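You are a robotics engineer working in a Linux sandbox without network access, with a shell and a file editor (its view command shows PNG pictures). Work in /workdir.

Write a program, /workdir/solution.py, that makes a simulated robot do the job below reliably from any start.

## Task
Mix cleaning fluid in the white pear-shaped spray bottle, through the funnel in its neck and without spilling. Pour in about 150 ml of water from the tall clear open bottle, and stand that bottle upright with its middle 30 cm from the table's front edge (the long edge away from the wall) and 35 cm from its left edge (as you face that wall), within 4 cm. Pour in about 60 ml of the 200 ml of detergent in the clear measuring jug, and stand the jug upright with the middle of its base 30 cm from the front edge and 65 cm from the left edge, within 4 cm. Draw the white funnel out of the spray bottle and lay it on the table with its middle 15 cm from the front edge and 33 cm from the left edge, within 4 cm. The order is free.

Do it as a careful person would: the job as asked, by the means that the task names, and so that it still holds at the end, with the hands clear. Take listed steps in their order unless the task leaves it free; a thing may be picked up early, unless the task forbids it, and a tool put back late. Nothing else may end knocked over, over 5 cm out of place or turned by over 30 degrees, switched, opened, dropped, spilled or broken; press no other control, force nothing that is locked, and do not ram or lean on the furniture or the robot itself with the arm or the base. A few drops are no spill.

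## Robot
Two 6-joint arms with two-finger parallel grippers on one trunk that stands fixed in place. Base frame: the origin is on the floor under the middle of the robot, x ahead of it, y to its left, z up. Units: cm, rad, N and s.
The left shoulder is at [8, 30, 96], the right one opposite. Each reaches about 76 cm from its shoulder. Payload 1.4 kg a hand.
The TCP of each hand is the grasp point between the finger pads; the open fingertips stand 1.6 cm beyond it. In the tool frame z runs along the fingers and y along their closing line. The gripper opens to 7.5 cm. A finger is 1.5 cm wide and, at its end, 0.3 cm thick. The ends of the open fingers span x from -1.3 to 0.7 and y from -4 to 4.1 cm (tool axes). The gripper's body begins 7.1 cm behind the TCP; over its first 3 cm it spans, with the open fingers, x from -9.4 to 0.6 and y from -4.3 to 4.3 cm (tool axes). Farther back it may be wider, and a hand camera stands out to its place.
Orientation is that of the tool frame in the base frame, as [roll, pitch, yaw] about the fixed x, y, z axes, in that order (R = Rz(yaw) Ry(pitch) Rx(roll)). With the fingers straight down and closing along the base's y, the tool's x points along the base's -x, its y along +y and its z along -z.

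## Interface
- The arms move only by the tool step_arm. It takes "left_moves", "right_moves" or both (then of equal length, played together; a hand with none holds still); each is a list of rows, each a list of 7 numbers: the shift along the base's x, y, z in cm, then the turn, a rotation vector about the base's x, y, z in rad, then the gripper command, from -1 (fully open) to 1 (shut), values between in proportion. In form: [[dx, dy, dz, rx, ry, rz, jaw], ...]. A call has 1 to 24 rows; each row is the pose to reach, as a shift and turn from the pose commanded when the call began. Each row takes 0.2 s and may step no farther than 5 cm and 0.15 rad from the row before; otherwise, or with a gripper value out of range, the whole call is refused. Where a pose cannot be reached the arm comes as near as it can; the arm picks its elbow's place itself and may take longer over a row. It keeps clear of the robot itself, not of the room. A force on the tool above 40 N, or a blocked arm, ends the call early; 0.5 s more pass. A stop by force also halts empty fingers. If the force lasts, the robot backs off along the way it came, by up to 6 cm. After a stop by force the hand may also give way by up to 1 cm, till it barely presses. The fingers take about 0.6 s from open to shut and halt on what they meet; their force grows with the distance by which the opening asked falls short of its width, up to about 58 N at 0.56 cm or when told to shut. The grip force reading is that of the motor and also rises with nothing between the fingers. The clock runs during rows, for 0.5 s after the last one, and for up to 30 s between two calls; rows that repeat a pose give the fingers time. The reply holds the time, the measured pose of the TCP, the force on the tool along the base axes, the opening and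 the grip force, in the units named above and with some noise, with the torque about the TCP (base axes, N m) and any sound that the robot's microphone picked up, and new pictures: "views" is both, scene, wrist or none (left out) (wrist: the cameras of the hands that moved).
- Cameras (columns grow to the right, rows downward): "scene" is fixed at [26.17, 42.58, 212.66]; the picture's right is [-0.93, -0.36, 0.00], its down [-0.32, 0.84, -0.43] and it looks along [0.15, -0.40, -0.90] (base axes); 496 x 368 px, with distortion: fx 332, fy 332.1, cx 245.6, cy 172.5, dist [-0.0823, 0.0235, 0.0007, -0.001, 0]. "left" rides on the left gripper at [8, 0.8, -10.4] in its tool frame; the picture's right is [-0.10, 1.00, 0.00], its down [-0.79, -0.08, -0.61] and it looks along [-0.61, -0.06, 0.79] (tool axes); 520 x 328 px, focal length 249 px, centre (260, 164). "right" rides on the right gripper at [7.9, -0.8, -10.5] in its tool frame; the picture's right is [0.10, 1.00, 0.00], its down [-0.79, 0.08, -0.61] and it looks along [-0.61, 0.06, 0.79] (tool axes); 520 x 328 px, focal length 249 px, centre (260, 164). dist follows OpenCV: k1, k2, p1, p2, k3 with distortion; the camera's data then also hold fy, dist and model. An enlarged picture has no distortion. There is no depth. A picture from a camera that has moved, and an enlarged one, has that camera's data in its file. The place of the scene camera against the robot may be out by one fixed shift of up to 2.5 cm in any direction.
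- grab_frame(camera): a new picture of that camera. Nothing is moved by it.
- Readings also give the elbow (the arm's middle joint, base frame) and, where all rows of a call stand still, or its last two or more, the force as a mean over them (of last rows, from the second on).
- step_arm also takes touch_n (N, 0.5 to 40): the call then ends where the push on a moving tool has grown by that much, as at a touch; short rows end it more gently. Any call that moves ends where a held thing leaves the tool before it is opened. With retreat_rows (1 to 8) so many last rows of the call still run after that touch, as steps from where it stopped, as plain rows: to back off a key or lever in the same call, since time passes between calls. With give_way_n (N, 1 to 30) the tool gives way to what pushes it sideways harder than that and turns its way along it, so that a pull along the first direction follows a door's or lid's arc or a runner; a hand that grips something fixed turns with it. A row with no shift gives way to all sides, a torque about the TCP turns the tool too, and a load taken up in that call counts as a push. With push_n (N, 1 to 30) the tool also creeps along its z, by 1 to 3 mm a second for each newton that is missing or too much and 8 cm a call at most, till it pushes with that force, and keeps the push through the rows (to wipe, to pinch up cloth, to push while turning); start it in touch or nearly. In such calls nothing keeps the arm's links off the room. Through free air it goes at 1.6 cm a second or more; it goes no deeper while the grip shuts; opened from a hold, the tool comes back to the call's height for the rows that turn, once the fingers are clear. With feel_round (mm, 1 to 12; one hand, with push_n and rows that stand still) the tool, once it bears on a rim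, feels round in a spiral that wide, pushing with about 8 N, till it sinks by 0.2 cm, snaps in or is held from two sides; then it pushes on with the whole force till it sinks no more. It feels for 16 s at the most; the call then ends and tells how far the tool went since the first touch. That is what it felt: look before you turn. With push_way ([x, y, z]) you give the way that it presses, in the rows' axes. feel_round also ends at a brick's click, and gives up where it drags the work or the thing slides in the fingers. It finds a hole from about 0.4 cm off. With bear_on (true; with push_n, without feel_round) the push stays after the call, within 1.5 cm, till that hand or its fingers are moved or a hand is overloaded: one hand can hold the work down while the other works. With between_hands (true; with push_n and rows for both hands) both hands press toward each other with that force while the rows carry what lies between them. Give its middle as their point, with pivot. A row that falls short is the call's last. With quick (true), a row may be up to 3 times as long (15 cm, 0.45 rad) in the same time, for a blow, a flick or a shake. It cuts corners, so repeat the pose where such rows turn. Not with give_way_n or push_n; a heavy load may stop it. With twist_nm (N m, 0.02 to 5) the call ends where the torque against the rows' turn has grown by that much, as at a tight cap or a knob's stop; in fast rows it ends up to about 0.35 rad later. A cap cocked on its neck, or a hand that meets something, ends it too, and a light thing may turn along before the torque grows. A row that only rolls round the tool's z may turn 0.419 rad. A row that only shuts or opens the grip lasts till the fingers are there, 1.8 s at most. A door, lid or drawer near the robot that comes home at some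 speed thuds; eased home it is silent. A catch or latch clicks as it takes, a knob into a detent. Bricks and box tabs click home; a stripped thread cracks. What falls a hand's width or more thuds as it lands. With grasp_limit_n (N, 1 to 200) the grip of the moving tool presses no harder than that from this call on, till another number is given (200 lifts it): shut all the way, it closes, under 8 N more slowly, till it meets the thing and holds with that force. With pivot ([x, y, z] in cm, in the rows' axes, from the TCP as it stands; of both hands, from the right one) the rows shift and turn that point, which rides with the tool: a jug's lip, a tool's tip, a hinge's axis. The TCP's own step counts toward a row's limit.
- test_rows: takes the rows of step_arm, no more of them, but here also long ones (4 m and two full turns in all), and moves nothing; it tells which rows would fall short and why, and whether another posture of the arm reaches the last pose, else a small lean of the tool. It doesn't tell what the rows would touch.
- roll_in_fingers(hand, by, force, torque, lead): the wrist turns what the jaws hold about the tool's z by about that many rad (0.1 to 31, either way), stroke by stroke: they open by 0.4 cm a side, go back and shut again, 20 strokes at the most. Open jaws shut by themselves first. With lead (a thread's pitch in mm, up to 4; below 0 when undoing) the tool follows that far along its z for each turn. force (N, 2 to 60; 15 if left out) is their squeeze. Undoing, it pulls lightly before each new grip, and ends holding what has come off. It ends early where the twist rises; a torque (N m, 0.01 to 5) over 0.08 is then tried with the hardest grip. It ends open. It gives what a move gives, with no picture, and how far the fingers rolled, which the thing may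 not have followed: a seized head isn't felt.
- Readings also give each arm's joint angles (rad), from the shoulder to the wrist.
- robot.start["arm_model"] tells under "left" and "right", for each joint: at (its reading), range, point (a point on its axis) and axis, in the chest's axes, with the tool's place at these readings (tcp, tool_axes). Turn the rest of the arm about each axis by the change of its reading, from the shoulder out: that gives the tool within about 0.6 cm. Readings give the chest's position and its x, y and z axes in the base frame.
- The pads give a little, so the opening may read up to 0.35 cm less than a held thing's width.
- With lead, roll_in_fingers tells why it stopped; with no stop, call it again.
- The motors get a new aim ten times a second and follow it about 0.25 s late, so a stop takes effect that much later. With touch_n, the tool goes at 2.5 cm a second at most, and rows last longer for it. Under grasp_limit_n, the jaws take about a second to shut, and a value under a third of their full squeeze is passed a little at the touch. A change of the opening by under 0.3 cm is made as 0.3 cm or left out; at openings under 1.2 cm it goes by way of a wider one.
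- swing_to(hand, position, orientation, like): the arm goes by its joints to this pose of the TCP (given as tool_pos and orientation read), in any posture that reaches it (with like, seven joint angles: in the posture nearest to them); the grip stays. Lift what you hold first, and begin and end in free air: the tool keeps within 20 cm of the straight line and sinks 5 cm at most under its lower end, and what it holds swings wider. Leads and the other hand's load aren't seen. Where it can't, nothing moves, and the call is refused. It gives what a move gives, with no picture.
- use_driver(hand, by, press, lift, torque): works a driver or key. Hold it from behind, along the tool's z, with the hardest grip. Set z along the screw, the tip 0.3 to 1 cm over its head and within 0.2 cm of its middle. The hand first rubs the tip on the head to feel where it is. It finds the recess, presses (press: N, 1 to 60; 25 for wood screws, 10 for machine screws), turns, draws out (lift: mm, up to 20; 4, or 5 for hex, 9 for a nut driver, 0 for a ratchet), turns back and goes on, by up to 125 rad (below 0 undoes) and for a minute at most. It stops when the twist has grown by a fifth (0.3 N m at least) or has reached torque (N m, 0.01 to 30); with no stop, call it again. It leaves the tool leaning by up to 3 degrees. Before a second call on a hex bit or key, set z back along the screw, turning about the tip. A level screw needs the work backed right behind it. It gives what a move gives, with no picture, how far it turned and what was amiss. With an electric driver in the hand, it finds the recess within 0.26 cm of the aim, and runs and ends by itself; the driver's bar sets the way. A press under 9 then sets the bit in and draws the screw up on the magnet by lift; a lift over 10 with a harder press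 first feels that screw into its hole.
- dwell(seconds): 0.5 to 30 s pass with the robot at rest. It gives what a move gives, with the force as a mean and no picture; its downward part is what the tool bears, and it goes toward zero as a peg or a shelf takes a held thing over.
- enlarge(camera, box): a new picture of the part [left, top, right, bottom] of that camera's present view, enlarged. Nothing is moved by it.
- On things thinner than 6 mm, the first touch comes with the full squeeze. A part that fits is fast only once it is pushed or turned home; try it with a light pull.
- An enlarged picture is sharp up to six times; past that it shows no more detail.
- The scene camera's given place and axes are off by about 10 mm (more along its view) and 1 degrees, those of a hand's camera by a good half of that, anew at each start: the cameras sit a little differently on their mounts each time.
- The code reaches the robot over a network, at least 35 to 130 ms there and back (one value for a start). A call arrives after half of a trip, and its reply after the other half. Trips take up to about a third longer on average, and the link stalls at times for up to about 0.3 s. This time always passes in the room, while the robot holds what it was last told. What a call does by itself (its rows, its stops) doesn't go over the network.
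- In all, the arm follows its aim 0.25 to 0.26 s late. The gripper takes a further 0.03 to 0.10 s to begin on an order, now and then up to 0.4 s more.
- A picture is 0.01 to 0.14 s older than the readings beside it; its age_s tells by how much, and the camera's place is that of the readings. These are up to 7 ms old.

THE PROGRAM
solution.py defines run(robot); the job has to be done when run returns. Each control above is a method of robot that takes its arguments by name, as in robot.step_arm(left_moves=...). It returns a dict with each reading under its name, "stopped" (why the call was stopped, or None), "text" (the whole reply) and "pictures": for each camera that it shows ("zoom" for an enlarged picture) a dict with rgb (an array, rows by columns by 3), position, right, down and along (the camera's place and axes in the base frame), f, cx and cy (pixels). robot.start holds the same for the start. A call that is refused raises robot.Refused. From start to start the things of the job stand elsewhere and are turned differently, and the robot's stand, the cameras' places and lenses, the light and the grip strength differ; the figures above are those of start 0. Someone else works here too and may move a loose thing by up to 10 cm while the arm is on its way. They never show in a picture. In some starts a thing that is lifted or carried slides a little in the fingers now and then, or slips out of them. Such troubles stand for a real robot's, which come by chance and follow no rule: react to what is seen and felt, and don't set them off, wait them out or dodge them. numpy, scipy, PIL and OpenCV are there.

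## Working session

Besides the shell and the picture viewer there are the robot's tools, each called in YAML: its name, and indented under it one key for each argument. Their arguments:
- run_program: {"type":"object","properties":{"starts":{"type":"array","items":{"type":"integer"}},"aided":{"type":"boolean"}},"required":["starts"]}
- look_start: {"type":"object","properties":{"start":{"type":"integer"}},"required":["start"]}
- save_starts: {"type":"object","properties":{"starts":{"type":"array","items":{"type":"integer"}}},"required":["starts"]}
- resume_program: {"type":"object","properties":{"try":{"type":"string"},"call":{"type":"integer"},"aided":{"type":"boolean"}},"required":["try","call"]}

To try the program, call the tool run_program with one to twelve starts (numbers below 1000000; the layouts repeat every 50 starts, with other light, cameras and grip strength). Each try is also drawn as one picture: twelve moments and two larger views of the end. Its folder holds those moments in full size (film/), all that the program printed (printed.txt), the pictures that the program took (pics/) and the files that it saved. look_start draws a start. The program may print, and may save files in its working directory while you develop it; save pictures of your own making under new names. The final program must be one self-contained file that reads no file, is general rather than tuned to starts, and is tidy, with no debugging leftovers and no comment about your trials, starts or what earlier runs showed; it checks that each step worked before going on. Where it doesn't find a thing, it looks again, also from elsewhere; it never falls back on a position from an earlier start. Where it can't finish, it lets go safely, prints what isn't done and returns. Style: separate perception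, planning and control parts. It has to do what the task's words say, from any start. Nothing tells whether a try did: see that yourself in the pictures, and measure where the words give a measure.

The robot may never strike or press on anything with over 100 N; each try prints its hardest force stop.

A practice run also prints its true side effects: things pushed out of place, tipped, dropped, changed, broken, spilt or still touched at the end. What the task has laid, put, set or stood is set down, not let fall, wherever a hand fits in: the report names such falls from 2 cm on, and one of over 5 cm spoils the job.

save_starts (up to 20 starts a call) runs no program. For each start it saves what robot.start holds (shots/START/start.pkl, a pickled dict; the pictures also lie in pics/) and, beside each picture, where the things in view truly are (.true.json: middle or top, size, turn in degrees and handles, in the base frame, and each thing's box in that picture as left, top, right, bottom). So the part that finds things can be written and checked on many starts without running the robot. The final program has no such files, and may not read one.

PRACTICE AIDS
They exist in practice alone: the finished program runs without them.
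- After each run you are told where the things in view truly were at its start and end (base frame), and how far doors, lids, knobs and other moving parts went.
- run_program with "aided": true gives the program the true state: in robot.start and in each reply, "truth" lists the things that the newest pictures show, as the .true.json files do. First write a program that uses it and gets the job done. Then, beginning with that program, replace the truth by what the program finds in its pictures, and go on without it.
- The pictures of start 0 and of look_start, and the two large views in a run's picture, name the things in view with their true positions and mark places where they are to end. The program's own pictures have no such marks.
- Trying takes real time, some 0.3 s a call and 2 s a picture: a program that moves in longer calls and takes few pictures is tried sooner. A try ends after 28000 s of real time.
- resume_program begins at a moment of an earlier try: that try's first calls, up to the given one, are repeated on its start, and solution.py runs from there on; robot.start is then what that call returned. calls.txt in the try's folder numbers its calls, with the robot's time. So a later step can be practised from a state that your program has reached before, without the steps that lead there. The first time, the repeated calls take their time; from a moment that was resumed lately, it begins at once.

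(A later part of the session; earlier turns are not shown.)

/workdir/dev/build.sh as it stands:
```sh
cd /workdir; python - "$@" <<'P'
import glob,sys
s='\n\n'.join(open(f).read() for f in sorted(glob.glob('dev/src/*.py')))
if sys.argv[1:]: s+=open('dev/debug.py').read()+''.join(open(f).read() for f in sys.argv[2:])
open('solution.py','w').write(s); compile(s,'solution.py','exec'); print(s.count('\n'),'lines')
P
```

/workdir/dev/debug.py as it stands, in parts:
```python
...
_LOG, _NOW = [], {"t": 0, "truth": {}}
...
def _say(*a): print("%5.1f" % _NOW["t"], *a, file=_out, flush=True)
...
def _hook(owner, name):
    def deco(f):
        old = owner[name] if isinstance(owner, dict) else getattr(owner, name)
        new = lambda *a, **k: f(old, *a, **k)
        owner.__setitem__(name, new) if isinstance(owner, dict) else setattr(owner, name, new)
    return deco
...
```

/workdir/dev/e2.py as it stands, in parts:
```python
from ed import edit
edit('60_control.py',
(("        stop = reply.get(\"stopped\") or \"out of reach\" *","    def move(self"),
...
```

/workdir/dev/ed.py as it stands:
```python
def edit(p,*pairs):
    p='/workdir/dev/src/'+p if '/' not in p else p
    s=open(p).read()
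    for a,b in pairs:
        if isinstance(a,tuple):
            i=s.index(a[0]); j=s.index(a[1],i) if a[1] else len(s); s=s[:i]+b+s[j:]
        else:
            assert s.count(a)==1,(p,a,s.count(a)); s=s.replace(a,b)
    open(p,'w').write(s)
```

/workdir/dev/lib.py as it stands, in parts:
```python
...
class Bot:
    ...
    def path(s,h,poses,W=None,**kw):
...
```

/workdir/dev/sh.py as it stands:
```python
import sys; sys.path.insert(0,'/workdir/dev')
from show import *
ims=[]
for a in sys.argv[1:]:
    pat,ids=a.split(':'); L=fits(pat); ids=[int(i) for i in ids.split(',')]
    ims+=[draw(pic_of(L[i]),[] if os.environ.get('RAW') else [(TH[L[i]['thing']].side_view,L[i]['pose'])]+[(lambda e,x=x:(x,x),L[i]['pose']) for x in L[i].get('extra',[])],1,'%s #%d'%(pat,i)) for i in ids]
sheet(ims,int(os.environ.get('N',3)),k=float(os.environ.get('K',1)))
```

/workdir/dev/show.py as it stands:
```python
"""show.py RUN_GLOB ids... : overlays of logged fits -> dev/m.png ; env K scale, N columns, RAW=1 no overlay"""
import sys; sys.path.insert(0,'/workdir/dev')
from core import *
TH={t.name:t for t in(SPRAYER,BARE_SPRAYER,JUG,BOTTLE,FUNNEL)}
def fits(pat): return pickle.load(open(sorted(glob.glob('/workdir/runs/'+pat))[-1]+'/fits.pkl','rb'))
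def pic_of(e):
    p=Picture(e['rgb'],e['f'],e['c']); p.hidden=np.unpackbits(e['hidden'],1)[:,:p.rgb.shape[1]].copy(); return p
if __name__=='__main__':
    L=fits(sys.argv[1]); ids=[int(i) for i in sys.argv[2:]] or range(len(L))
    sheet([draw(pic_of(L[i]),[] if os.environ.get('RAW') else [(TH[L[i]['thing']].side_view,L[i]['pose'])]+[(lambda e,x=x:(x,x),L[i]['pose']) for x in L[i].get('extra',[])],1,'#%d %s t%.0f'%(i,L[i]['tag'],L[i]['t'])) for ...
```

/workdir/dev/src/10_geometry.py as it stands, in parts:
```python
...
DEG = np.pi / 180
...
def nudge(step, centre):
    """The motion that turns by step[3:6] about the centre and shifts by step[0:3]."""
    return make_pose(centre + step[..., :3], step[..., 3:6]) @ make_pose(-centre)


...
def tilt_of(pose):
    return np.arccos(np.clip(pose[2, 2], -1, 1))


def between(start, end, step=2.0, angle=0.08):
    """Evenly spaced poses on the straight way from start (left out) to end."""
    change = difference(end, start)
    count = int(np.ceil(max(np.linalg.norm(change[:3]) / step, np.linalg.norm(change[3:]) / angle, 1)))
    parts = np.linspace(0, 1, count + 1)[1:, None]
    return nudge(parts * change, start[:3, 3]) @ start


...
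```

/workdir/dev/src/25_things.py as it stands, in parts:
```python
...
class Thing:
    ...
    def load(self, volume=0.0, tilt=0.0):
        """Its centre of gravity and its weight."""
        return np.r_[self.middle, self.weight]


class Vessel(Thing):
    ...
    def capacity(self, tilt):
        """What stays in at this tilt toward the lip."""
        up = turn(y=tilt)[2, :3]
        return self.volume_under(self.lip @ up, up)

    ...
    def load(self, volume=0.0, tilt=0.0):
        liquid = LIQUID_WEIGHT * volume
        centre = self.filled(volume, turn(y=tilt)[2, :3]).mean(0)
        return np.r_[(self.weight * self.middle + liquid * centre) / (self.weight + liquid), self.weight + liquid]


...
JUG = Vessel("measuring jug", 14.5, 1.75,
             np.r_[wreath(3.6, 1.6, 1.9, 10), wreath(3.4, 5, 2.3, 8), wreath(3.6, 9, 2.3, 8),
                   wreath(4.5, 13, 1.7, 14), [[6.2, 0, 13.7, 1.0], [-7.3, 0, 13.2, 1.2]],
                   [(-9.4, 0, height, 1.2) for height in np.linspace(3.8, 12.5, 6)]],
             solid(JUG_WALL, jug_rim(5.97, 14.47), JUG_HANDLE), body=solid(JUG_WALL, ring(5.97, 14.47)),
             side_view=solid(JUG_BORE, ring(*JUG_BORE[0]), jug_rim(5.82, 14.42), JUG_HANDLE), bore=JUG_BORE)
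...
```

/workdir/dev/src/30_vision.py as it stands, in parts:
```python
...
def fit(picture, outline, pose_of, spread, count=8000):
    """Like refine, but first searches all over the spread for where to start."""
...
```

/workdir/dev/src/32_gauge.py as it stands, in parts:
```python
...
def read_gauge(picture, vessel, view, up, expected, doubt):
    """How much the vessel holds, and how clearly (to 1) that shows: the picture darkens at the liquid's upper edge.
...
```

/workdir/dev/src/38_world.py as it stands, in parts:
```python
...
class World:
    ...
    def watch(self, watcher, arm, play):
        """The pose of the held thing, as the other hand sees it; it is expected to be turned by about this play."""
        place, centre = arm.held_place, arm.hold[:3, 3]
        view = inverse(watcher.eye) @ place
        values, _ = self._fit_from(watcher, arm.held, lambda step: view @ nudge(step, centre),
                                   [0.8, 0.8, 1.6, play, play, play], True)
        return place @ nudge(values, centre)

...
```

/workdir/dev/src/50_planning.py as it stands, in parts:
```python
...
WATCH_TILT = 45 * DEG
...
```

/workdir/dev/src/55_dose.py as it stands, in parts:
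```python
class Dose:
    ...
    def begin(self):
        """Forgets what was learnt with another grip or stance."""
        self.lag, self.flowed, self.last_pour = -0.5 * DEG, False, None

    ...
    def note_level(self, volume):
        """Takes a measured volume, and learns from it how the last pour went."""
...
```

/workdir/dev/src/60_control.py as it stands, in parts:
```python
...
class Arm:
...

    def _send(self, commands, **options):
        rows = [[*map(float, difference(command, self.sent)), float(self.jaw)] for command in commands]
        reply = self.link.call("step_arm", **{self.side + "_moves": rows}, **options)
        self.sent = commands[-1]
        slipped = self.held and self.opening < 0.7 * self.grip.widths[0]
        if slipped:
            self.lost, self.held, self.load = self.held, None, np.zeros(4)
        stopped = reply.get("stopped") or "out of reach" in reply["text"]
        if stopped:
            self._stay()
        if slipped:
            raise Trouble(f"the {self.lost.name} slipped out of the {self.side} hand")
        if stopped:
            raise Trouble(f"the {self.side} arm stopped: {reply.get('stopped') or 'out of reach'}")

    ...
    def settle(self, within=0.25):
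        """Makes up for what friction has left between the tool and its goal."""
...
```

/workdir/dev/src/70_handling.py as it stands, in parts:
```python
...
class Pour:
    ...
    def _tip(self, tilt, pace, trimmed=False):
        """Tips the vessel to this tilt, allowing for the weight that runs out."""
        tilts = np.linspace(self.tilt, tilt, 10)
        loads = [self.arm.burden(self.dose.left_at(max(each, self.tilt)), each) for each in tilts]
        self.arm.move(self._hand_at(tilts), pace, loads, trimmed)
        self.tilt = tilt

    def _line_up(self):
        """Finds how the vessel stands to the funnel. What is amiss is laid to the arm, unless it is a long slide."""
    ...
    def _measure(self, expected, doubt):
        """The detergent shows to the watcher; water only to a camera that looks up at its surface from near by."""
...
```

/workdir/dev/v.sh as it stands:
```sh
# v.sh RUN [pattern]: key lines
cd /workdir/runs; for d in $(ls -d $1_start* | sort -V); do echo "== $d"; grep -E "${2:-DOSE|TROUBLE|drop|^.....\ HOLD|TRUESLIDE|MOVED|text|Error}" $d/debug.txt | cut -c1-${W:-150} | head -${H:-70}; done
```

```bash
cd /workdir; H=28 W=125 bash dev/v.sh 019 "DOSE|DUMP|TROUBLE|stay|GAUGE J|text" ; cat > dev/flow.py <<'EOF'
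import sys; sys.path.insert(0,'/workdir/dev')
from show import *
import pickle
from multiprocessing import Pool
def one(run):
    L=fits(run); shots=pickle.load(open(f'/workdir/runs/{run}/shots.pkl','rb')); out=[]
    for k in range(0,len(shots),5):
        e=L[shots[k+3][4]]; pic=pic_of(e); view=e['pose']
        pose_of=lambda s: view@nudge(s,np.array([-9.5,0,8.7]))
        v,q=fit(pic,JUG.side_view,pose_of,[0.8,0.8,1.2,1.5*DEG,1.5*DEG,1.5*DEG]); pose=pose_of(v)
        up=(e['eye']@pose)[2,:3]
        r=[read_gauge(pic_of(L[s[4]]),JUG,pose,up,160,25) for s in shots[k:k+5]]
        out.append('%s aim %.0f read %.2f-%.2f seen %.2f q%.2f true %s | '%(run,shots[k][1],shots[k][2],shots[k+4][2],tilt_of(e['eye']@pose)/DEG,q,shots[k+4][3].get('tilt'))+' '.join('%.1fs:%.0f'%(s[0]-shots[k][0],x[0]) for s,x in zip(shots[k:k+5],r))+' c%.2f'%r[-1][1])
    return '\n'.join(out)
print('\n'.join(Pool(4).map(one,sys.argv[1:])))
EOF
python dev/flow.py 019_start3 019_start4 019_start8
```

```text
== 019_start3
  8.9 stay [ 0. -0. -0.] [-0.  -0.1 -0.2]
  9.6 stay [ 0. -0. -0.] [ 0.1  0.  -0.1]
 51.6 DOSE fill 271.8 c0.90
 82.6 DOSE aimed 80.5 tilt 80.5/82 err [-0.4  0.5 -0.1] left 217.7 c0.88 poured 54.1 lag -0.3
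114.8 DOSE aimed 83.4 tilt 83.4/85 err [-0.4  0.5 -0.1] left 155.5 c0.60 poured 116.4 lag -0.2
146.9 DOSE aimed 84.9 tilt 85.1/86 err [-0.4  0.4 -0.2] left 115.9 c0.91 poured 155.9 lag -0.4
184.6 DUMPED at tilt 99.9/100 err [-0.4  0.5  0. ] believed left 115.86100412817522
251.8 GAUGE J #30 208.0 c0.97 expected 200
251.8 DOSE fill 208.0 c0.97
255.0 GAUGE J #31 210.6 c0.94 expected 200
257.0 GAUGE J #32 211.0 c0.89 expected 200
342.5 GAUGE J #69 143.0 c0.97 expected 130
380.6 DUMPED at tilt 99.4/98 err [ 0.6 -0.2  0.2] believed left 142.95270476012922
== 019_start4
  8.7 stay [ 0.  0. -0.] [ 0.   0.1 -0. ]
  9.4 stay [ 0. -0. -0.] [0.1 0.1 0. ]
 51.2 DOSE fill 260.4 c0.92
 82.0 DOSE aimed 81.1 tilt 80.8/81 err [-0.1 -0.   0.1] left 228.8 c0.89 poured 31.6 lag 0.6
114.3 DOSE aimed 84.4 tilt 84.8/84 err [ 0.1 -0.2 -0.1] left 156.7 c0.89 poured 103.7 lag 1.2
146.3 DOSE aimed 86.2 tilt 86.4/86 err [ 0.1 -0.2 -0.1] left 116.8 c0.91 poured 143.6 lag 0.9
184.2 DUMPED at tilt 99.8/98 err [ 0.3 -0.4 -0.2] believed left 116.7953541176164
245.8 GAUGE J #29 195.5 c0.81 expected 200
245.8 DOSE fill 195.5 c0.81
248.8 GAUGE J #30 192.7 c0.73 expected 200
250.7 GAUGE J #31 198.2 c0.82 expected 200
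335.0 GAUGE J #68 135.7 c0.96 expected 130
373.0 DUMPED at tilt 99.7/100 err [-0.3 -0.5 -0.2] believed left 135.7075924008018
404.9   text: ["right hand out of reach, approached as far as the arm can: row 1 (row 1: the arm can't take that pose from th
405.7 TROUBLE the right arm stopped: out of reach
== 019_start6
  8.8 stay [ 0.1  0.  -0.1] [-0.   0.1 -0.1]
  9.7 stay [ 0. -0. -0.] [ 0.1  0.1 -0. ]
 56.8 DOSE fill 290.6 c0.88
 88.3 DOSE aimed 79.6 tilt 79.9/83 err [ 0.  -0.5  1. ] left 205.8 c0.87 poured 84.8 lag -1.4
120.6 DOSE aimed 81.9 tilt 81.6/85 err [-0.  -0.5  1.1] left 168.6 c0.90 poured 122.0 lag -1.5
152.2 DOSE aimed 82.8 tilt 82.6/86 err [-0.1 -0.6  1.1] left 140.7 c0.94 poured 149.9 lag -1.8
156.8 TROUBLE the robot refused step_arm: row 10 steps farther than a row can; nothing moved
156.8 TROUBLE the robot refused step_arm: row 1 steps farther than a row can; nothing moved
160.6 TROUBLE the robot refused step_arm: row 1 steps farther than a row can; nothing moved
160.6 TROUBLE there is no room to put the water bottle down
160.6 TROUBLE the robot refused step_arm: row 1 steps farther than a row can; nothing moved
160.6 TROUBLE the robot refused step_arm: row 1 steps farther than a row can; nothing moved
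160.6 TROUBLE the robot refused step_arm: row 1 steps farther than a row can; nothing moved
160.6 TROUBLE there is no room to put the water bottle down
160.6 TROUBLE the robot refused step_arm: row 1 steps farther than a row can; nothing moved
160.6 TROUBLE the robot refused step_arm: row 1 steps farther than a row can; nothing moved
160.6 TROUBLE there is no room to put the water bottle down
160.6 TROUBLE the robot refused step_arm: row 1 steps farther than a row can; nothing moved
160.6 TROUBLE there is no room to put the water bottle down
160.6 TROUBLE there is no room to put the water bottle down
160.6 TROUBLE the robot refused step_arm: row 1 steps farther than a row can; nothing moved
160.6 TROUBLE there is no room to put the water bottle down
160.6 TROUBLE the robot refused step_arm: row 1 steps farther than a row can; nothing moved
160.6 TROUBLE the robot refused step_arm: row 1 steps farther than a row can; nothing moved
160.6 TROUBLE the robot refused step_arm: row 1 steps farther than a row can; nothing moved
160.6 TROUBLE there is no room to put the water bottle down
160.6 TROUBLE the robot refused step_arm: row 1 steps farther than a row can; nothing moved
160.6 TROUBLE the robot refused step_arm: row 1 steps farther than a row can; nothing moved
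== 019_start8
  8.7 stay [ 0. -0. -0.] [0.  0.1 0.1]
  9.4 stay [-0. -0. -0.] [ 0.1  0.1 -0. ]
 51.1 DOSE fill 263.7 c0.90
 81.8 DOSE aimed 80.9 tilt 81.0/82 err [-0.2  0.1  0. ] left 209.9 c0.88 poured 53.8 lag -0.1
113.8 DOSE aimed 83.9 tilt 84.2/85 err [-0.2  0.1 -0. ] left 136.8 c0.88 poured 126.9 lag -0.3
144.9 DOSE aimed 85.2 tilt 85.1/86 err [-0.2  0.2  0. ] left 118.3 c0.85 poured 145.4 lag -0.3
182.3 DUMPED at tilt 99.7/100 err [-0.2  0.1  0. ] believed left 118.26205578346445
269.9 GAUGE J #34 203.1 c0.97 expected 200
269.9 DOSE fill 203.1 c0.97
273.3 GAUGE J #35 205.1 c0.97 expected 200
275.2 GAUGE J #36 202.6 c0.99 expected 200
360.1 GAUGE J #73 120.5 c0.97 expected 130
397.9 DUMPED at tilt 99.8/100 err [ 0.2 -0.  -0.3] believed left 120.5121782838805
019_start3 aim 67 read 66.72-66.68 seen 66.86 q0.73 true 66 | 0.0s:221 1.1s:211 2.8s:209 5.4s:208 9.1s:204 c0.79
019_start3 aim 68 read 67.76-67.87 seen 67.69 q0.72 true 67 | 0.0s:227 1.1s:227 2.8s:224 5.4s:226 9.1s:223 c0.74
019_start3 aim 69 read 68.69-68.69 seen 69.02 q0.71 true 68 | 0.0s:228 1.1s:228 2.8s:228 5.4s:225 9.1s:225 c0.72
019_start3 aim 70 read 69.64-69.60 seen 70.09 q0.73 true 69 | 0.0s:240 1.1s:242 2.8s:239 5.4s:236 9.1s:233 c0.73
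019_start3 aim 71 read 70.48-70.48 seen 70.91 q0.72 true 70 | 0.0s:239 1.2s:239 2.8s:239 5.5s:241 9.1s:236 c0.69
019_start3 aim 72 read 71.77-71.75 seen 72.25 q0.70 true 71 | 0.0s:230 1.1s:227 2.8s:227 5.4s:229 9.1s:224 c0.56
019_start3 aim 73 read 72.55-72.55 seen 73.12 q0.72 true 72 | 0.0s:195 1.1s:181 2.8s:169 5.4s:155 9.1s:149 c0.84
019_start4 aim 67 read 66.63-66.68 seen 67.87 q0.68 true 67 | 0.0s:198 1.1s:187 2.7s:184 5.4s:181 9.0s:180 c0.84
019_start4 aim 68 read 67.45-67.45 seen 68.62 q0.66 true 68 | 0.0s:193 1.1s:193 2.7s:190 5.3s:190 8.9s:187 c0.81
019_start4 aim 69 read 68.47-68.54 seen 69.60 q0.66 true 69 | 0.0s:207 1.1s:205 2.7s:204 5.3s:196 8.9s:197 c0.81
019_start4 aim 70 read 69.51-69.52 seen 70.39 q0.65 true 70 | 0.0s:210 1.2s:211 2.8s:212 5.4s:207 9.1s:202 c0.81
019_start4 aim 71 read 70.52-70.52 seen 71.26 q0.66 true 71 | 0.0s:212 1.1s:221 2.8s:220 5.4s:218 9.0s:211 c0.80
019_start4 aim 72 read 71.73-71.73 seen 72.30 q0.65 true 72 | 0.0s:210 1.1s:208 2.7s:205 5.3s:208 8.9s:206 c0.68
019_start4 aim 73 read 72.86-72.91 seen 73.31 q0.61 true 73 | 0.0s:173 1.1s:158 2.7s:142 5.3s:135 8.9s:130 c0.72
019_start8 aim 67 read 67.12-67.12 seen 69.24 q0.77 true 68 | 0.0s:191 1.1s:183 2.7s:181 5.3s:180 8.9s:179 c0.96
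019_start8 aim 68 read 67.76-67.74 seen 69.71 q0.76 true 69 | 0.0s:177 1.1s:177 2.7s:177 5.3s:177 8.9s:177 c0.97
019_start8 aim 69 read 68.93-68.82 seen 70.88 q0.76 true 70 | 0.0s:179 1.1s:179 2.7s:179 5.3s:180 8.9s:181 c0.97
019_start8 aim 70 read 70.16-70.20 seen 71.98 q0.75 true 71 | 0.0s:177 1.1s:177 2.7s:176 5.3s:174 8.9s:174 c0.97
019_start8 aim 71 read 71.23-71.21 seen 72.78 q0.76 true 72 | 0.0s:179 1.1s:179 2.7s:179 5.3s:179 9.0s:179 c0.97
019_start8 aim 72 read 72.25-72.23 seen 73.82 q0.77 true 73 | 0.0s:176 1.1s:177 2.7s:177 5.3s:179 9.0s:179 c0.90
019_start8 aim 73 read 73.29-73.19 seen 74.53 q0.77 true 74 | 0.0s:161 1.1s:142 2.7s:130 5.3s:119 8.9s:119 c0.90
```

```bash
cd /workdir && RAW=1 N=4 K=0.75 python dev/sh.py 019_start8:41,46,51,56,61,66,67,71 019_start3:37,42,47,52,57,62,63,67
```

```text
(no output)
```

View /workdir/dev/m.png

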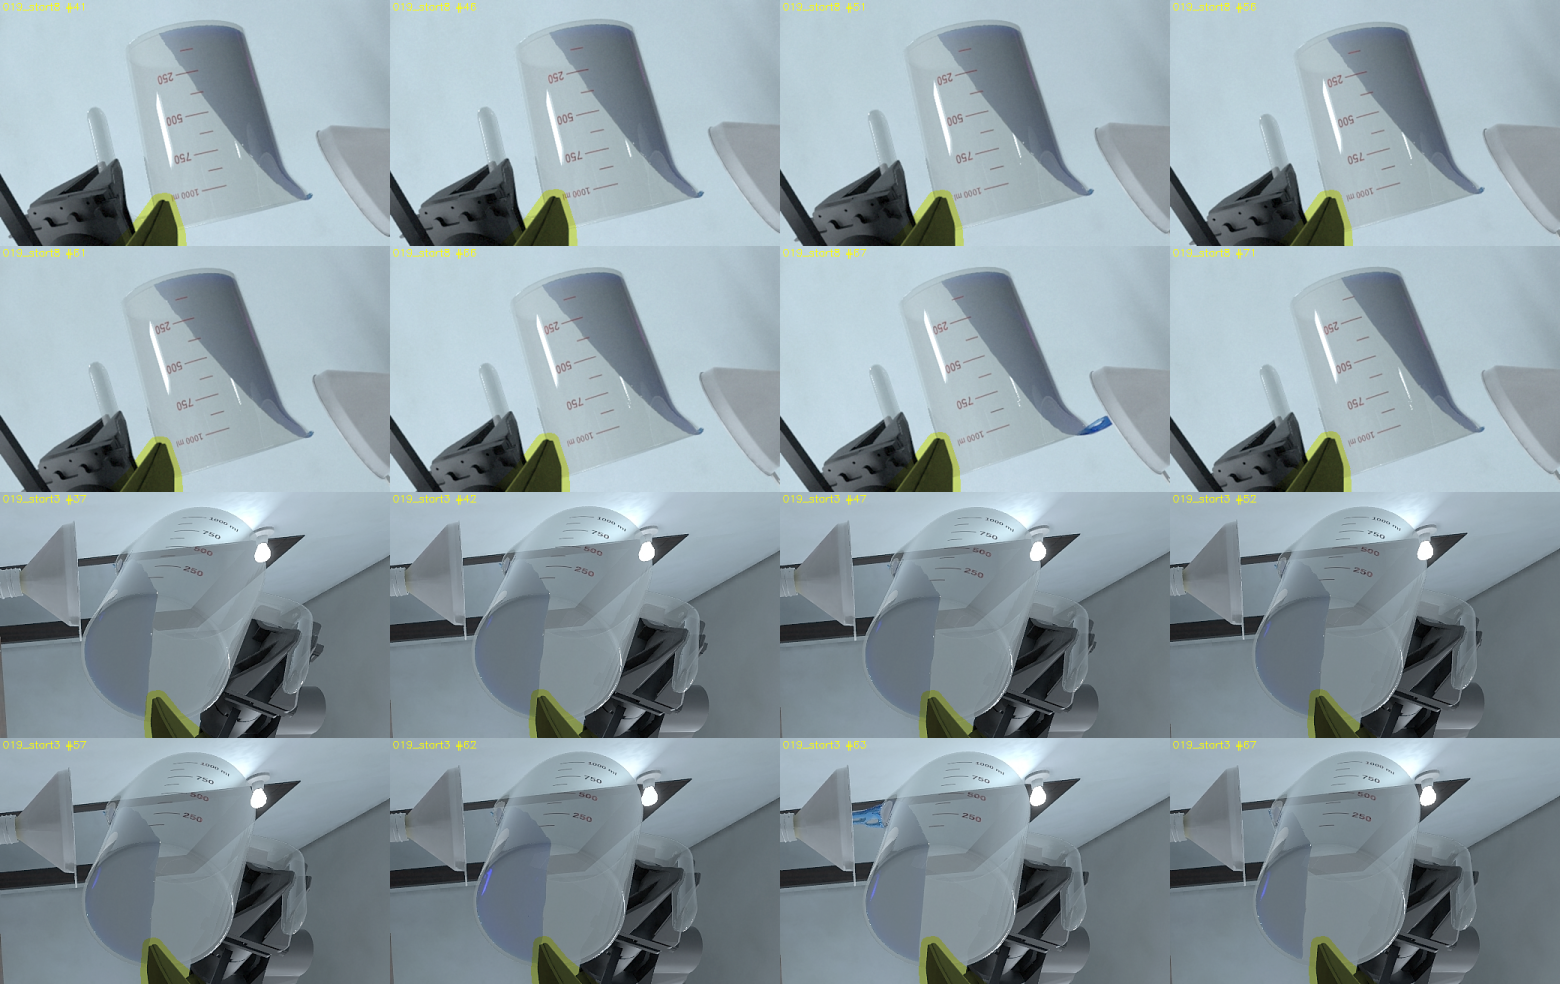

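```bash
cd /workdir && RAW=1 N=4 K=0.75 python dev/sh.py 019_start8:37,38,42,47,52,57,62,68,69,70,36,73
```

```text
(no output)
```

View /workdir/dev/m.png

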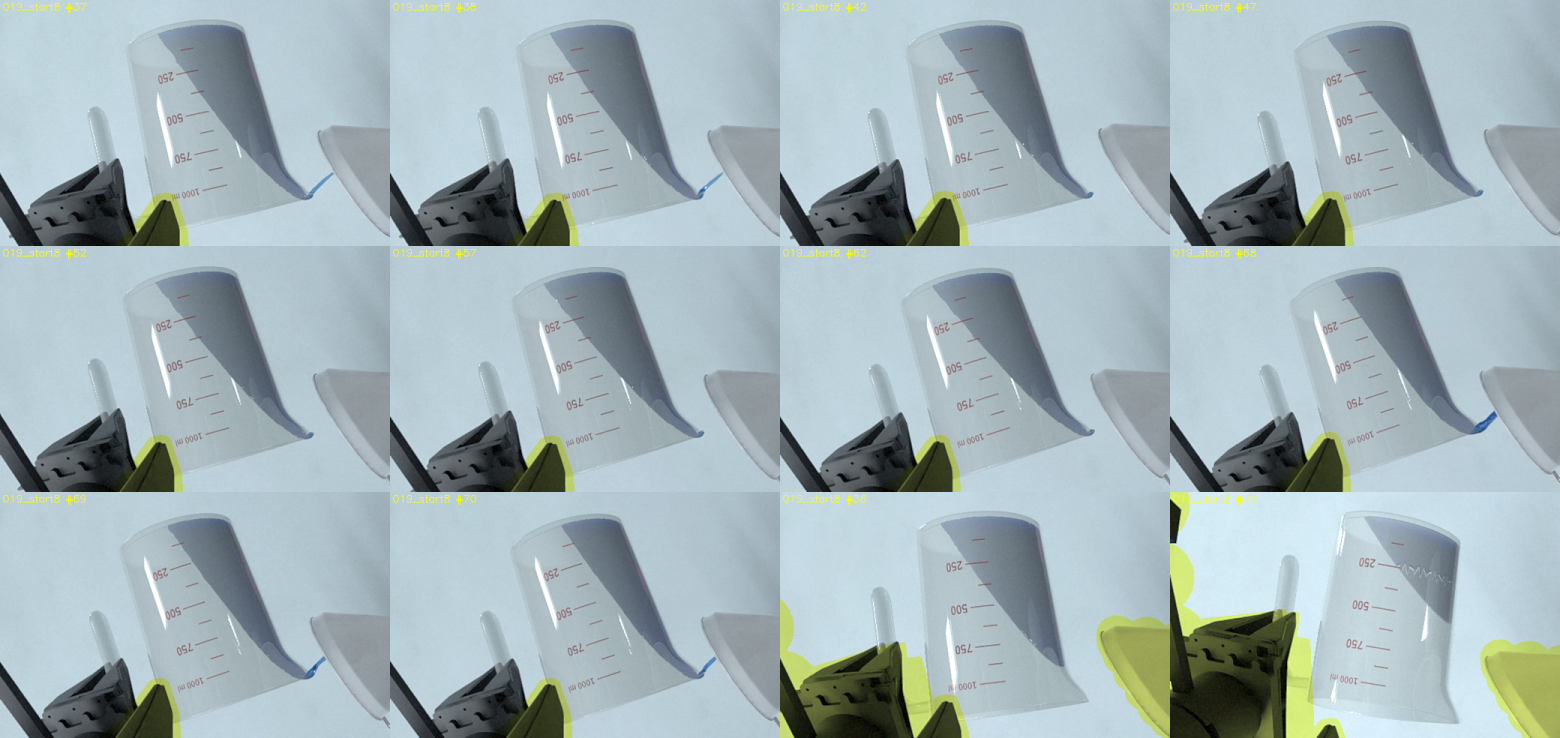

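```bash
cd /workdir/dev && grep -A8 "def between" src/10_geometry.py && cat > e3.py <<'EOF'
from ed import edit
edit('60_control.py',
("""    def _send(self, commands, **options):
""","""    def _send(self, commands, **options):
        \"\"\"Splits the commands into rows and calls that the robot accepts.\"\"\"
        poses = np.concatenate([between(start, end, 4.8, 0.14) for start, end in zip([self.sent, *commands], commands)])
        for first in range(0, len(poses), self.ROWS):
            self._step(poses[first:first + self.ROWS], **options)

    def _step(self, commands, **options):
"""))
EOF
python e3.py && cat > x_dip.py <<'EOF'

@_hook(Pour, "_pour_dose")
def _(old, self):
    dose, arm, w = self.dose, self.arm, self.watcher
    dose.begin(); self._tip(WATCH_TILT, 0.6); self._line_up()
    dose.note_level(self._measure(dose.volume, 18))
    for t in (66, 68, 69, 70, 70, 71, 71, 72, 72, 73, 73, 74, 74, 75):
        self._tip((t - 10) * DEG, 0.5); arm.settle()
        t0 = _NOW["t"]; self._tip(t * DEG, 0.3, trimmed=True); got = tilt_of(arm.held_place); t1 = _NOW["t"]
        self._tip(WATCH_TILT, 0.5, trimmed=True); t2 = _NOW["t"]
        self.seen = self.world.watch(w, arm, 1.5 * DEG); v = self._measure(dose.volume - 5, 18)
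        _say("DIP %d %.1f left %.1f ran %.1f excess %.0f  %.1f %.1f" % (t, got / DEG, v, dose.volume - v, dose.volume - JUG.capacity(got), t1 - t0, t2 - t1)); dose.volume = v
    raise SystemExit
@_hook(Job, "due")
def _(old, self): return [t for t in old(self) if t is JUG]
@_hook(globals(), "run")
def _(old, robot):
    with suppress(SystemExit): old(robot)
EOF
bash build.sh dev dev/x_dip.py
```

```text
def between(start, end, step=2.0, angle=0.08):
    """Evenly spaced poses on the straight way from start (left out) to end."""
    change = difference(end, start)
    count = int(np.ceil(max(np.linalg.norm(change[:3]) / step, np.linalg.norm(change[3:]) / angle, 1)))
    parts = np.linspace(0, 1, count + 1)[1:, None]
    return nudge(parts * change, start[:3, 3]) @ start


def resample(points, spacing):
2168 lines
```

run_program:
  starts: [3,4,6,8]
  aided: true

```text
start 3: the program ran to its end; ended at 170 s after 143 calls; force stops 0; side effects: jug is still touched; picture: runs/020_start3/film.png
truly, at the start (base frame, cm): water bottle middle [58.5, 21.9, 103.4], turned -98.0 degrees; spray bottle middle [55.9, -1.1, 100.2], turned -8.0 degrees; brown table top [74.5, -15.0, 92.0], turned -90.0 degrees; measuring jug middle [53.3, -24.6, 99.2], turned 68.0 degrees; funnel middle [55.0, -1.0, 109.4], turned -8.0 degrees; spray head middle [65.3, -42.0, 93.5], turned to -0.0 degrees (shut 0.0, open 360.0)
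truly, at the end (base frame, cm): water bottle middle [58.5, 21.9, 103.4], turned -98.0 degrees; spray bottle middle [55.9, -1.1, 100.2], turned -8.0 degrees; brown table top [74.5, -15.0, 92.0], turned -90.0 degrees; measuring jug middle [43.7, 12.7, 111.6], turned 141.0 degrees; funnel middle [55.0, -1.0, 109.4], turned -8.0 degrees
truly, parts that move: spray head turns from 0 (shut) to 360 (open) degrees: -0 at the start, -0 to -0 on the way, -0 at the end; dip tube turns from 0 (shut) to 60 (open) degrees: -0 at the start, -0 to -0 on the way, -0 at the end; spray head trigger turns from 0 (shut) to 20 (open) degrees: -0 at the start, -0 to -0 on the way, -0 at the end; spray nozzle turns from 0 (shut) to 180 (open) degrees: 90 at the start, 90 to 90 on the way, 90 at the end; dip tube turns from 0 (shut) to 60 (open) degrees: -0.4 at the start, -0.4 to -0.4 on the way, -0.4 at the end; dip tube turns from 0 (shut) to 60 (open) degrees: -0 at the start, -0 to -0 on the way, -0 at the end

start 4: the program ran to its end; ended at 171 s after 149 calls; force stops 0; side effects: jug is still touched; picture: runs/020_start4/film.png
truly, at the start (base frame, cm): water bottle middle [55.0, 19.2, 103.4], turned -164.0 degrees; spray bottle middle [55.0, -1.9, 100.2], turned -1.0 degrees; brown table top [74.5, -15.0, 92.0], turned -90.0 degrees; measuring jug middle [52.8, -36.6, 99.2], turned 96.0 degrees; funnel middle [54.1, -1.9, 109.4], turned -1.0 degrees; spray head middle [65.3, -42.0, 93.5], turned to -0.0 degrees (shut 0.0, open 360.0)
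truly, at the end (base frame, cm): water bottle middle [55.0, 19.2, 103.4], turned -164.0 degrees; spray bottle middle [55.0, -1.9, 100.2], turned -1.0 degrees; brown table top [74.5, -15.0, 92.0], turned -90.0 degrees; measuring jug middle [42.0, 10.3, 112.0], turned 136.0 degrees; funnel middle [54.1, -1.9, 109.4], turned -1.0 degrees
truly, parts that move: spray head turns from 0 (shut) to 360 (open) degrees: -0 at the start, -0 to -0 on the way, -0 at the end; spray nozzle turns from 0 (shut) to 180 (open) degrees: 90 at the start, 90 to 90 on the way, 90 at the end; dip tube turns from 0 (shut) to 60 (open) degrees: -0 at the start, -0 to -0 on the way, -0 at the end; spray head trigger turns from 0 (shut) to 20 (open) degrees: -0 at the start, -0 to -0 on the way, -0 at the end

start 6: the program ran to its end; ended at 169 s after 147 calls; force stops 0; side effects: jug is still touched; picture: runs/020_start6/film.png
truly, at the start (base frame, cm): water bottle middle [54.6, 15.3, 103.4], turned -40.0 degrees; spray bottle middle [57.2, -12.5, 100.2], turned 179.0 degrees; brown table top [74.5, -25.0, 92.0], turned -90.0 degrees; measuring jug middle [48.8, -30.8, 99.2], turned -48.0 degrees; funnel middle [58.1, -12.5, 109.4], turned 180.0 degrees; spray head middle [65.3, -52.0, 93.5], turned to -0.0 degrees (shut 0.0, open 360.0)
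truly, at the end (base frame, cm): water bottle middle [54.6, 15.3, 103.4], turned -40.0 degrees; spray bottle middle [57.2, -12.5, 100.2], turned 180.0 degrees; brown table top [74.5, -25.0, 92.0], turned -90.0 degrees; measuring jug middle [57.7, -29.6, 112.1], turned -84.0 degrees; funnel middle [58.1, -12.5, 109.4], turned 179.0 degrees; spray head collar middle [68.1, -49.6, 93.8], turned 130.0 degrees; spray head middle [65.3, -52.0, 93.5], turned to -0.0 degrees (shut 0.0, open 360.0); spray head trigger middle [69.6, -53.3, 93.4], turned to -0.0 degrees (shut 0.0, open 20.0); bottle cap middle [85.0, -23.4, 93.6], turned -90.0 degrees
truly, parts that move: spray head turns from 0 (shut) to 360 (open) degrees: -0 at the start, -0 to -0 on the way, -0 at the end; spray head trigger turns from 0 (shut) to 20 (open) degrees: -0 at the start, -0 to -0 on the way, -0 at the end

start 8: the program ran to its end; ended at 193 s after 176 calls; force stops 0; side effects: jug is still touched; picture: runs/020_start8/film.png
truly, at the start (base frame, cm): water bottle middle [53.8, 10.2, 103.4], turned 98.0 degrees; spray bottle middle [55.0, -4.0, 100.2], turned -90.0 degrees; brown table top [74.5, -15.0, 92.0], turned -90.0 degrees; measuring jug middle [53.8, -31.5, 99.2], turned -172.0 degrees; funnel middle [55.0, -3.1, 109.4], turned -90.0 degrees; spray head middle [65.3, -42.0, 93.5], turned to -0.0 degrees (shut 0.0, open 360.0)
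truly, at the end (base frame, cm): water bottle middle [53.8, 10.2, 103.4], turned 98.0 degrees; spray bottle middle [55.0, -4.0, 100.2], turned -90.0 degrees; brown table top [74.5, -15.0, 92.0], turned -90.0 degrees; measuring jug middle [58.2, -21.7, 111.7], turned -82.0 degrees; funnel middle [55.0, -3.1, 109.4], turned -90.0 degrees; spray head middle [65.3, -42.0, 93.5], turned to -0.0 degrees (shut 0.0, open 360.0); bottle cap middle [85.0, -13.4, 93.6], turned -90.0 degrees
truly, parts that move: spray head turns from 0 (shut) to 360 (open) degrees: -0 at the start, -0 to -0 on the way, -0 at the end; spray head trigger turns from 0 (shut) to 20 (open) degrees: -0 at the start, -0 to -0 on the way, -0 at the end; spray nozzle turns from 0 (shut) to 180 (open) degrees: 90 at the start, 90 to 90 on the way, 90 at the end; dip tube turns from 0 (shut) to 60 (open) degrees: -0.4 at the start, -0.4 to -0.4 on the way, -0.4 at the end; dip tube turns from 0 (shut) to 60 (open) degrees: -0 at the start, -0 to -0 on the way, -0 at the end; dip tube turns from 0 (shut) to 60 (open) degrees: -0 at the start, -0 to -0 on the way, -0 at the end; dip tube turns from 0 (shut) to 60 (open) degrees: 0 at the start, 0 to 0 on the way, 0 at the end; dip tube turns from 0 (shut) to 60 (open) degrees: -0.6 at the start, -0.6 to -0.6 on the way, -0.6 at the end
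```

```bash
cd /workdir; H=20 W=100 bash dev/v.sh 020 "DOSE|DIP|TROUBLE|text"
```

```text
== 020_start3
 44.6 DOSE fill 212.9 c0.76
 53.7 DIP 66 65.8 left 216.1 ran -3.3 excess -40  2.2 2.4
 62.4 DIP 68 67.9 left 213.1 ran 3.1 excess 2  2.2 2.6
 71.0 DIP 69 68.8 left 213.1 ran 0.0 excess 15  2.2 2.5
 79.2 DIP 70 70.2 left 212.1 ran 1.0 excess 39  2.2 2.6
 88.3 DIP 70 69.8 left 211.8 ran 0.3 excess 30  2.2 2.6
 96.0 DIP 71 70.6 left 199.5 ran 12.4 excess 44  2.2 2.8
103.7 DIP 71 70.5 left 200.9 ran -1.4 excess 29  2.1 2.8
113.0 DIP 72 72.2 left 193.3 ran 7.5 excess 58  2.2 2.8
121.5 DIP 72 72.1 left 186.5 ran 6.8 excess 49  2.2 2.8
130.3 DIP 73 72.8 left 180.2 ran 6.3 excess 53  2.2 3.1
139.6 DIP 73 73.5 left 175.5 ran 4.7 excess 56  2.2 2.8
148.4 DIP 74 74.0 left 167.6 ran 7.9 excess 60  2.2 3.0
157.4 DIP 74 74.2 left 164.2 ran 3.4 excess 55  2.2 3.0
166.3 DIP 75 74.7 left 153.0 ran 11.2 excess 58  2.2 3.0
== 020_start4
 42.8 DOSE fill 213.3 c0.96
 50.8 DIP 66 65.9 left 212.4 ran 0.9 excess -38  2.2 2.3
 59.4 DIP 68 67.8 left 211.1 ran 1.3 excess -4  2.2 2.6
 67.1 DIP 69 69.1 left 209.8 ran 1.3 excess 18  2.2 2.5
 75.9 DIP 70 69.8 left 205.5 ran 4.3 excess 28  2.2 2.6
 84.0 DIP 70 70.1 left 202.4 ran 3.2 excess 28  2.1 2.6
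 92.9 DIP 71 70.7 left 198.4 ran 4.0 excess 36  2.1 2.8
102.0 DIP 71 70.8 left 190.6 ran 7.8 excess 33  2.2 2.8
111.4 DIP 72 72.0 left 188.3 ran 2.3 excess 45  2.1 2.9
120.5 DIP 72 72.0 left 184.7 ran 3.6 excess 42  2.1 2.8
128.9 DIP 73 73.0 left 176.8 ran 7.8 excess 55  2.1 2.8
138.0 DIP 73 73.1 left 158.5 ran 18.3 excess 47  2.2 2.7
147.4 DIP 74 74.3 left 155.2 ran 3.4 excess 47  2.2 3.0
156.9 DIP 74 74.3 left 148.0 ran 7.1 excess 43  2.1 3.0
166.7 DIP 75 75.2 left 135.5 ran 12.5 excess 49  2.2 3.0
== 020_start6
 40.3 DOSE fill 224.7 c0.97
 49.9 DIP 66 65.7 left 217.1 ran 7.6 excess -29  2.2 2.4
 58.8 DIP 68 67.7 left 195.8 ran 21.3 excess -1  2.2 2.7
 66.7 DIP 69 69.0 left 179.0 ran 16.8 excess 0  2.2 2.6
 75.6 DIP 70 70.2 left 164.6 ran 14.4 excess 4  2.2 2.6
 84.5 DIP 70 70.3 left 155.2 ran 9.4 excess -8  2.2 2.6
 93.0 DIP 71 71.2 left 143.8 ran 11.5 excess -3  2.2 2.9
102.2 DIP 71 71.1 left 138.5 ran 5.3 excess -17  2.1 2.9
110.5 DIP 72 72.0 left 131.7 ran 6.8 excess -7  2.2 2.8
120.0 DIP 72 72.0 left 124.9 ran 6.8 excess -15  2.4 2.8
129.2 DIP 73 73.0 left 120.8 ran 4.1 excess -6  2.2 2.8
138.7 DIP 73 72.7 left 114.8 ran 6.0 excess -14  2.2 2.8
147.6 DIP 74 74.1 left 107.0 ran 7.7 excess -1  2.3 3.0
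156.5 DIP 74 73.8 left 102.0 ran 5.0 excess -12  2.2 3.1
165.3 DIP 75 74.5 left 97.7 ran 4.3 excess -7  2.2 3.0
== 020_start8
 68.0 DOSE fill 206.6 c0.97
 77.0 DIP 66 66.1 left 205.1 ran 1.5 excess -40  2.1 2.4
 84.8 DIP 68 67.8 left 199.8 ran 5.3 excess -11  2.2 2.6
 93.3 DIP 69 69.3 left 190.1 ran 9.7 excess 10  2.2 2.5
101.1 DIP 70 70.2 left 180.1 ran 9.9 excess 15  2.2 2.5
110.0 DIP 70 69.7 left 172.5 ran 7.6 excess -2  2.3 2.6
118.9 DIP 71 71.4 left 162.0 ran 10.5 excess 18  2.2 2.8
127.9 DIP 71 71.5 left 154.5 ran 7.5 excess 8  2.2 2.9
136.0 DIP 72 71.8 left 148.6 ran 5.9 excess 6  2.1 2.8
144.9 DIP 72 72.1 left 141.2 ran 7.4 excess 5  2.2 2.7
153.8 DIP 73 72.7 left 138.0 ran 3.2 excess 6  2.1 2.8
162.3 DIP 73 73.1 left 131.8 ran 6.2 excess 9  2.2 2.8
171.6 DIP 74 74.0 left 122.3 ran 9.5 excess 16  2.2 3.0
180.1 DIP 74 73.7 left 118.4 ran 3.9 excess 2  2.2 3.0
188.7 DIP 75 75.4 left 111.4 ran 7.0 excess 22  2.2 3.0
```

```bash
cd /workdir; for r in 4 3; do grep -E "sight left|stance|watch|GAUGE" runs/020_start$r/debug.txt | awk '/GAUGE/{print "   " $5,$6; next} {printf "%s%s", substr($0,1,100), (/watch/?"":"\n")}' ; done;  grep -E "sight left" runs/018_start4/debug.txt; N=3 K=1 python dev/sh.py 020_start4:4,13,15 020_start3:4,9,10
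```

```text
 34.0 stance [-48.  12.] eye [ 39.  37. 114.]
 42.8 sight left S #4 q0.81/0.82/0.34 surprise 0.39 bias [ 0.2 -1.5  0.5] [-0.9  3.6  1.4]
 42.8 watch J #5 q0.77/0.74/0.21 in tool [-1.  -0.8  0.7] [1.7 2.6 2.8] tilt 44.3/44 err [-0.7 -0.8    213.3 c0.96
 50.8 watch J #6 q0.76/0.74/0.74 in tool [-0.1 -0.1  0.1] [ 0.4 -0.2 -0.1] tilt 45.6/44 err [ 0.1 -0   212.4 c0.96
 59.4 watch J #7 q0.72/0.71/0.70 in tool [-0.1 -0.1  0.1] [ 0.7 -0.3 -0.1] tilt 45.7/44 err [ 0.1 -0   211.1 c0.96
 67.1 watch J #8 q0.75/0.72/0.72 in tool [-0.1 -0.1  0. ] [ 0.5 -0.2 -0.2] tilt 45.7/44 err [ 0.1 -0   209.8 c0.96
 75.9 watch J #9 q0.73/0.71/0.48 in tool [ 0.2 -0.1 -0.4] [ 0.4  2.6 -0.5] tilt 45.8/44 err [ 0.5 -0   205.5 c0.97
 84.0 watch J #10 q0.73/0.72/0.48 in tool [ 0.2 -0.1 -0.4] [ 0.3  2.7 -0.5] tilt 46.0/44 err [ 0.5 -   202.4 c0.96
 92.9 watch J #11 q0.75/0.73/0.46 in tool [ 0.2 -0.  -0.4] [ 0.4  2.5 -0.5] tilt 45.5/43 err [ 0.5 -   198.4 c0.96
102.0 watch J #12 q0.73/0.71/0.41 in tool [ 0.2 -0.1 -0.4] [ 0.4  2.5 -0.5] tilt 45.7/44 err [ 0.5 -   190.6 c0.96
111.4 watch J #13 q0.74/0.71/0.48 in tool [ 0.2 -0.1 -0.4] [ 0.4  2.6 -0.4] tilt 46.1/44 err [ 0.5 -   188.3 c0.96
120.5 watch J #14 q0.74/0.72/0.40 in tool [ 0.2 -0.1 -0.4] [ 0.4  2.5 -0.4] tilt 45.7/44 err [ 0.5 -   184.7 c0.96
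128.9 watch J #15 q0.74/0.73/0.45 in tool [ 0.2 -0.1 -0.4] [ 0.4  2.6 -0.4] tilt 45.7/44 err [ 0.5 -   176.8 c0.96
138.0 watch J #16 q0.74/0.72/0.45 in tool [ 0.3 -0.  -0.4] [ 0.4  2.5 -0.5] tilt 45.9/44 err [ 0.5 -   158.5 c0.94
147.4 watch J #17 q0.75/0.72/0.40 in tool [ 0.2 -0.1 -0.5] [ 0.4  2.5 -0.5] tilt 45.9/44 err [ 0.5 -   155.2 c0.94
156.9 watch J #18 q0.75/0.72/0.41 in tool [ 0.2 -0.1 -0.5] [ 0.4  2.4 -0.5] tilt 46.0/44 err [ 0.5 -   148.0 c0.95
166.7 watch J #19 q0.74/0.71/0.46 in tool [ 0.2  0.  -0.4] [ 0.4  2.4 -0.5] tilt 45.7/44 err [ 0.5 -   135.5 c0.93
 35.6 stance [-48.  12.] eye [ 39.  40. 114.]
 44.6 sight left S #4 q0.81/0.81/0.04 surprise 2.12 bias [-0.6  0.6 -0.3] [-0.2  5.6  3. ]
 44.6 watch J #5 q0.78/0.81/0.50 in tool [-1.1 -0.5 -0.6] [ 0.  -0.7  3.4] tilt 44.6/46 err [-0.1 -0   212.9 c0.76
 53.7 watch J #6 q0.78/0.80/0.80 in tool [-0.2 -0.1 -0. ] [ 0.2 -0.1  0.1] tilt 45.9/44 err [ 0.1 -0   216.1 c0.95
 62.4 watch J #7 q0.78/0.81/0.80 in tool [-0.1 -0.2  0. ] [ 0.3 -0.1  0.2] tilt 45.7/44 err [ 0.  -1   213.1 c0.87
 71.0 watch J #8 q0.78/0.81/0.81 in tool [-0.2 -0.1  0. ] [ 0.2 -0.1  0.1] tilt 45.8/43 err [ 0.  -1   213.1 c0.89
 79.2 watch J #9 q0.78/0.79/0.80 in tool [-0.1 -0.2  0. ] [ 0.3 -0.1 -0. ] tilt 45.8/43 err [ 0.1 -0   212.1 c0.95
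 88.3 watch J #10 q0.78/0.79/0.80 in tool [-0.1 -0.2 -0. ] [ 0.2 -0.1  0.2] tilt 45.5/43 err [ 0.1 -   211.8 c0.82
 96.0 watch J #11 q0.77/0.81/0.80 in tool [-0.2 -0.1  0. ] [ 0.5 -0.2  0. ] tilt 45.2/43 err [ 0.1 -   199.5 c0.93
103.7 watch J #12 q0.77/0.79/0.79 in tool [-0.2 -0.1 -0. ] [ 0.3 -0.2  0.2] tilt 45.1/43 err [ 0.2 -   200.9 c0.93
113.0 watch J #13 q0.77/0.79/0.79 in tool [-0.2 -0.1  0.1] [ 0.5 -0.2  0.2] tilt 45.8/44 err [ 0.1 -   193.3 c0.96
121.5 watch J #14 q0.77/0.78/0.78 in tool [-0.2 -0.1  0. ] [ 0.3 -0.1  0.2] tilt 45.8/44 err [ 0.1 -   186.5 c0.96
130.3 watch J #15 q0.77/0.79/0.79 in tool [-0.2 -0.1  0. ] [ 0.4 -0.2  0.2] tilt 45.5/43 err [ 0.1 -   180.2 c0.96
139.6 watch J #16 q0.77/0.79/0.78 in tool [-0.2 -0.1  0. ] [ 0.3 -0.1  0.2] tilt 45.8/44 err [ 0.2 -   175.5 c0.96
148.4 watch J #17 q0.75/0.77/0.78 in tool [-0.2 -0.1 -0. ] [-0.1 -0.1  0.2] tilt 45.5/43 err [ 0.1 -   167.6 c0.95
157.4 watch J #18 q0.76/0.77/0.77 in tool [-0.2 -0.1 -0. ] [-0.  -0.2  0.2] tilt 45.8/44 err [ 0.  -   164.2 c0.95
166.3 watch J #19 q0.76/0.78/0.77 in tool [-0.2 -0.1  0.1] [ 0.5 -0.2  0.2] tilt 45.4/43 err [ 0.1 -   153.0 c0.96
 13.8 sight left W #0 q0.78/0.78/0.38 surprise 0.97 bias [ 0.  -0.2  0.2] [-2.4  2.6 -0.1]
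 17.2 sight left W #1 q0.86/0.86/0.33 surprise 0.67 bias [ 0.1 -0.7 -0. ] [-3.   2.  -0.2]
 20.5 sight left W #2 q0.84/0.84/0.84 surprise 0.26 bias [ 0.1 -0.8 -0.2] [-3.2  1.4 -0.2]
 77.4 sight left W #8 q0.75/0.75/0.28 surprise 0.73 bias [ 0.1 -0.2 -0.1] [-2.8  1.7  0. ]
 80.5 sight left W #9 q0.84/0.84/0.59 surprise 0.56 bias [ 0.1 -0.7 -0.3] [-3.2  1.2 -0.1]
 83.8 sight left W #10 q0.84/0.84/0.84 surprise 0.25 bias [ 0.1 -0.9 -0.4] [-3.4  0.9 -0.1]
172.5 sight left S #19 q0.80/0.82/0.24 surprise 1.11 bias [ 0.2 -0.8 -0.1] [-2.3  3.2  0.7]
261.9 sight left W #28 q0.77/0.77/0.71 surprise 0.62 bias [-0.1 -0.5  0.3] [-2.4  3.   1.1]
265.1 sight left W #29 q0.84/0.84/0.83 surprise 0.61 bias [ 0.1 -0.8  0. ] [-3.   2.1  1. ]
268.4 sight left W #30 q0.85/0.85/0.85 surprise 0.37 bias [ 0.1 -1.1 -0.3] [-3.3  1.5  1. ]
324.6 sight left W #35 q0.73/0.73/0.19 surprise 0.94 bias [-0.1 -0.3 -0.1] [-2.8  1.7  1.3]
327.8 sight left W #36 q0.84/0.84/0.83 surprise 0.48 bias [ 0.1 -0.6 -0.3] [-3.3  1.2  1.2]
331.1 sight left W #37 q0.84/0.84/0.84 surprise 0.30 bias [-0.  -0.9 -0.4] [-3.4  0.9  1.2]
386.7 sight left W #41 q0.74/0.74/0.27 surprise 0.80 bias [-0.2 -0.3 -0.3] [-2.9  1.3  1.4]
389.7 sight left W #42 q0.84/0.84/0.84 surprise 0.43 bias [-0.1 -0.6 -0.4] [-3.3  1.   1.3]
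392.9 sight left W #43 q0.83/0.83/0.84 surprise 0.13 bias [-0.1 -0.7 -0.5] [-3.4  0.8  1.3]
```

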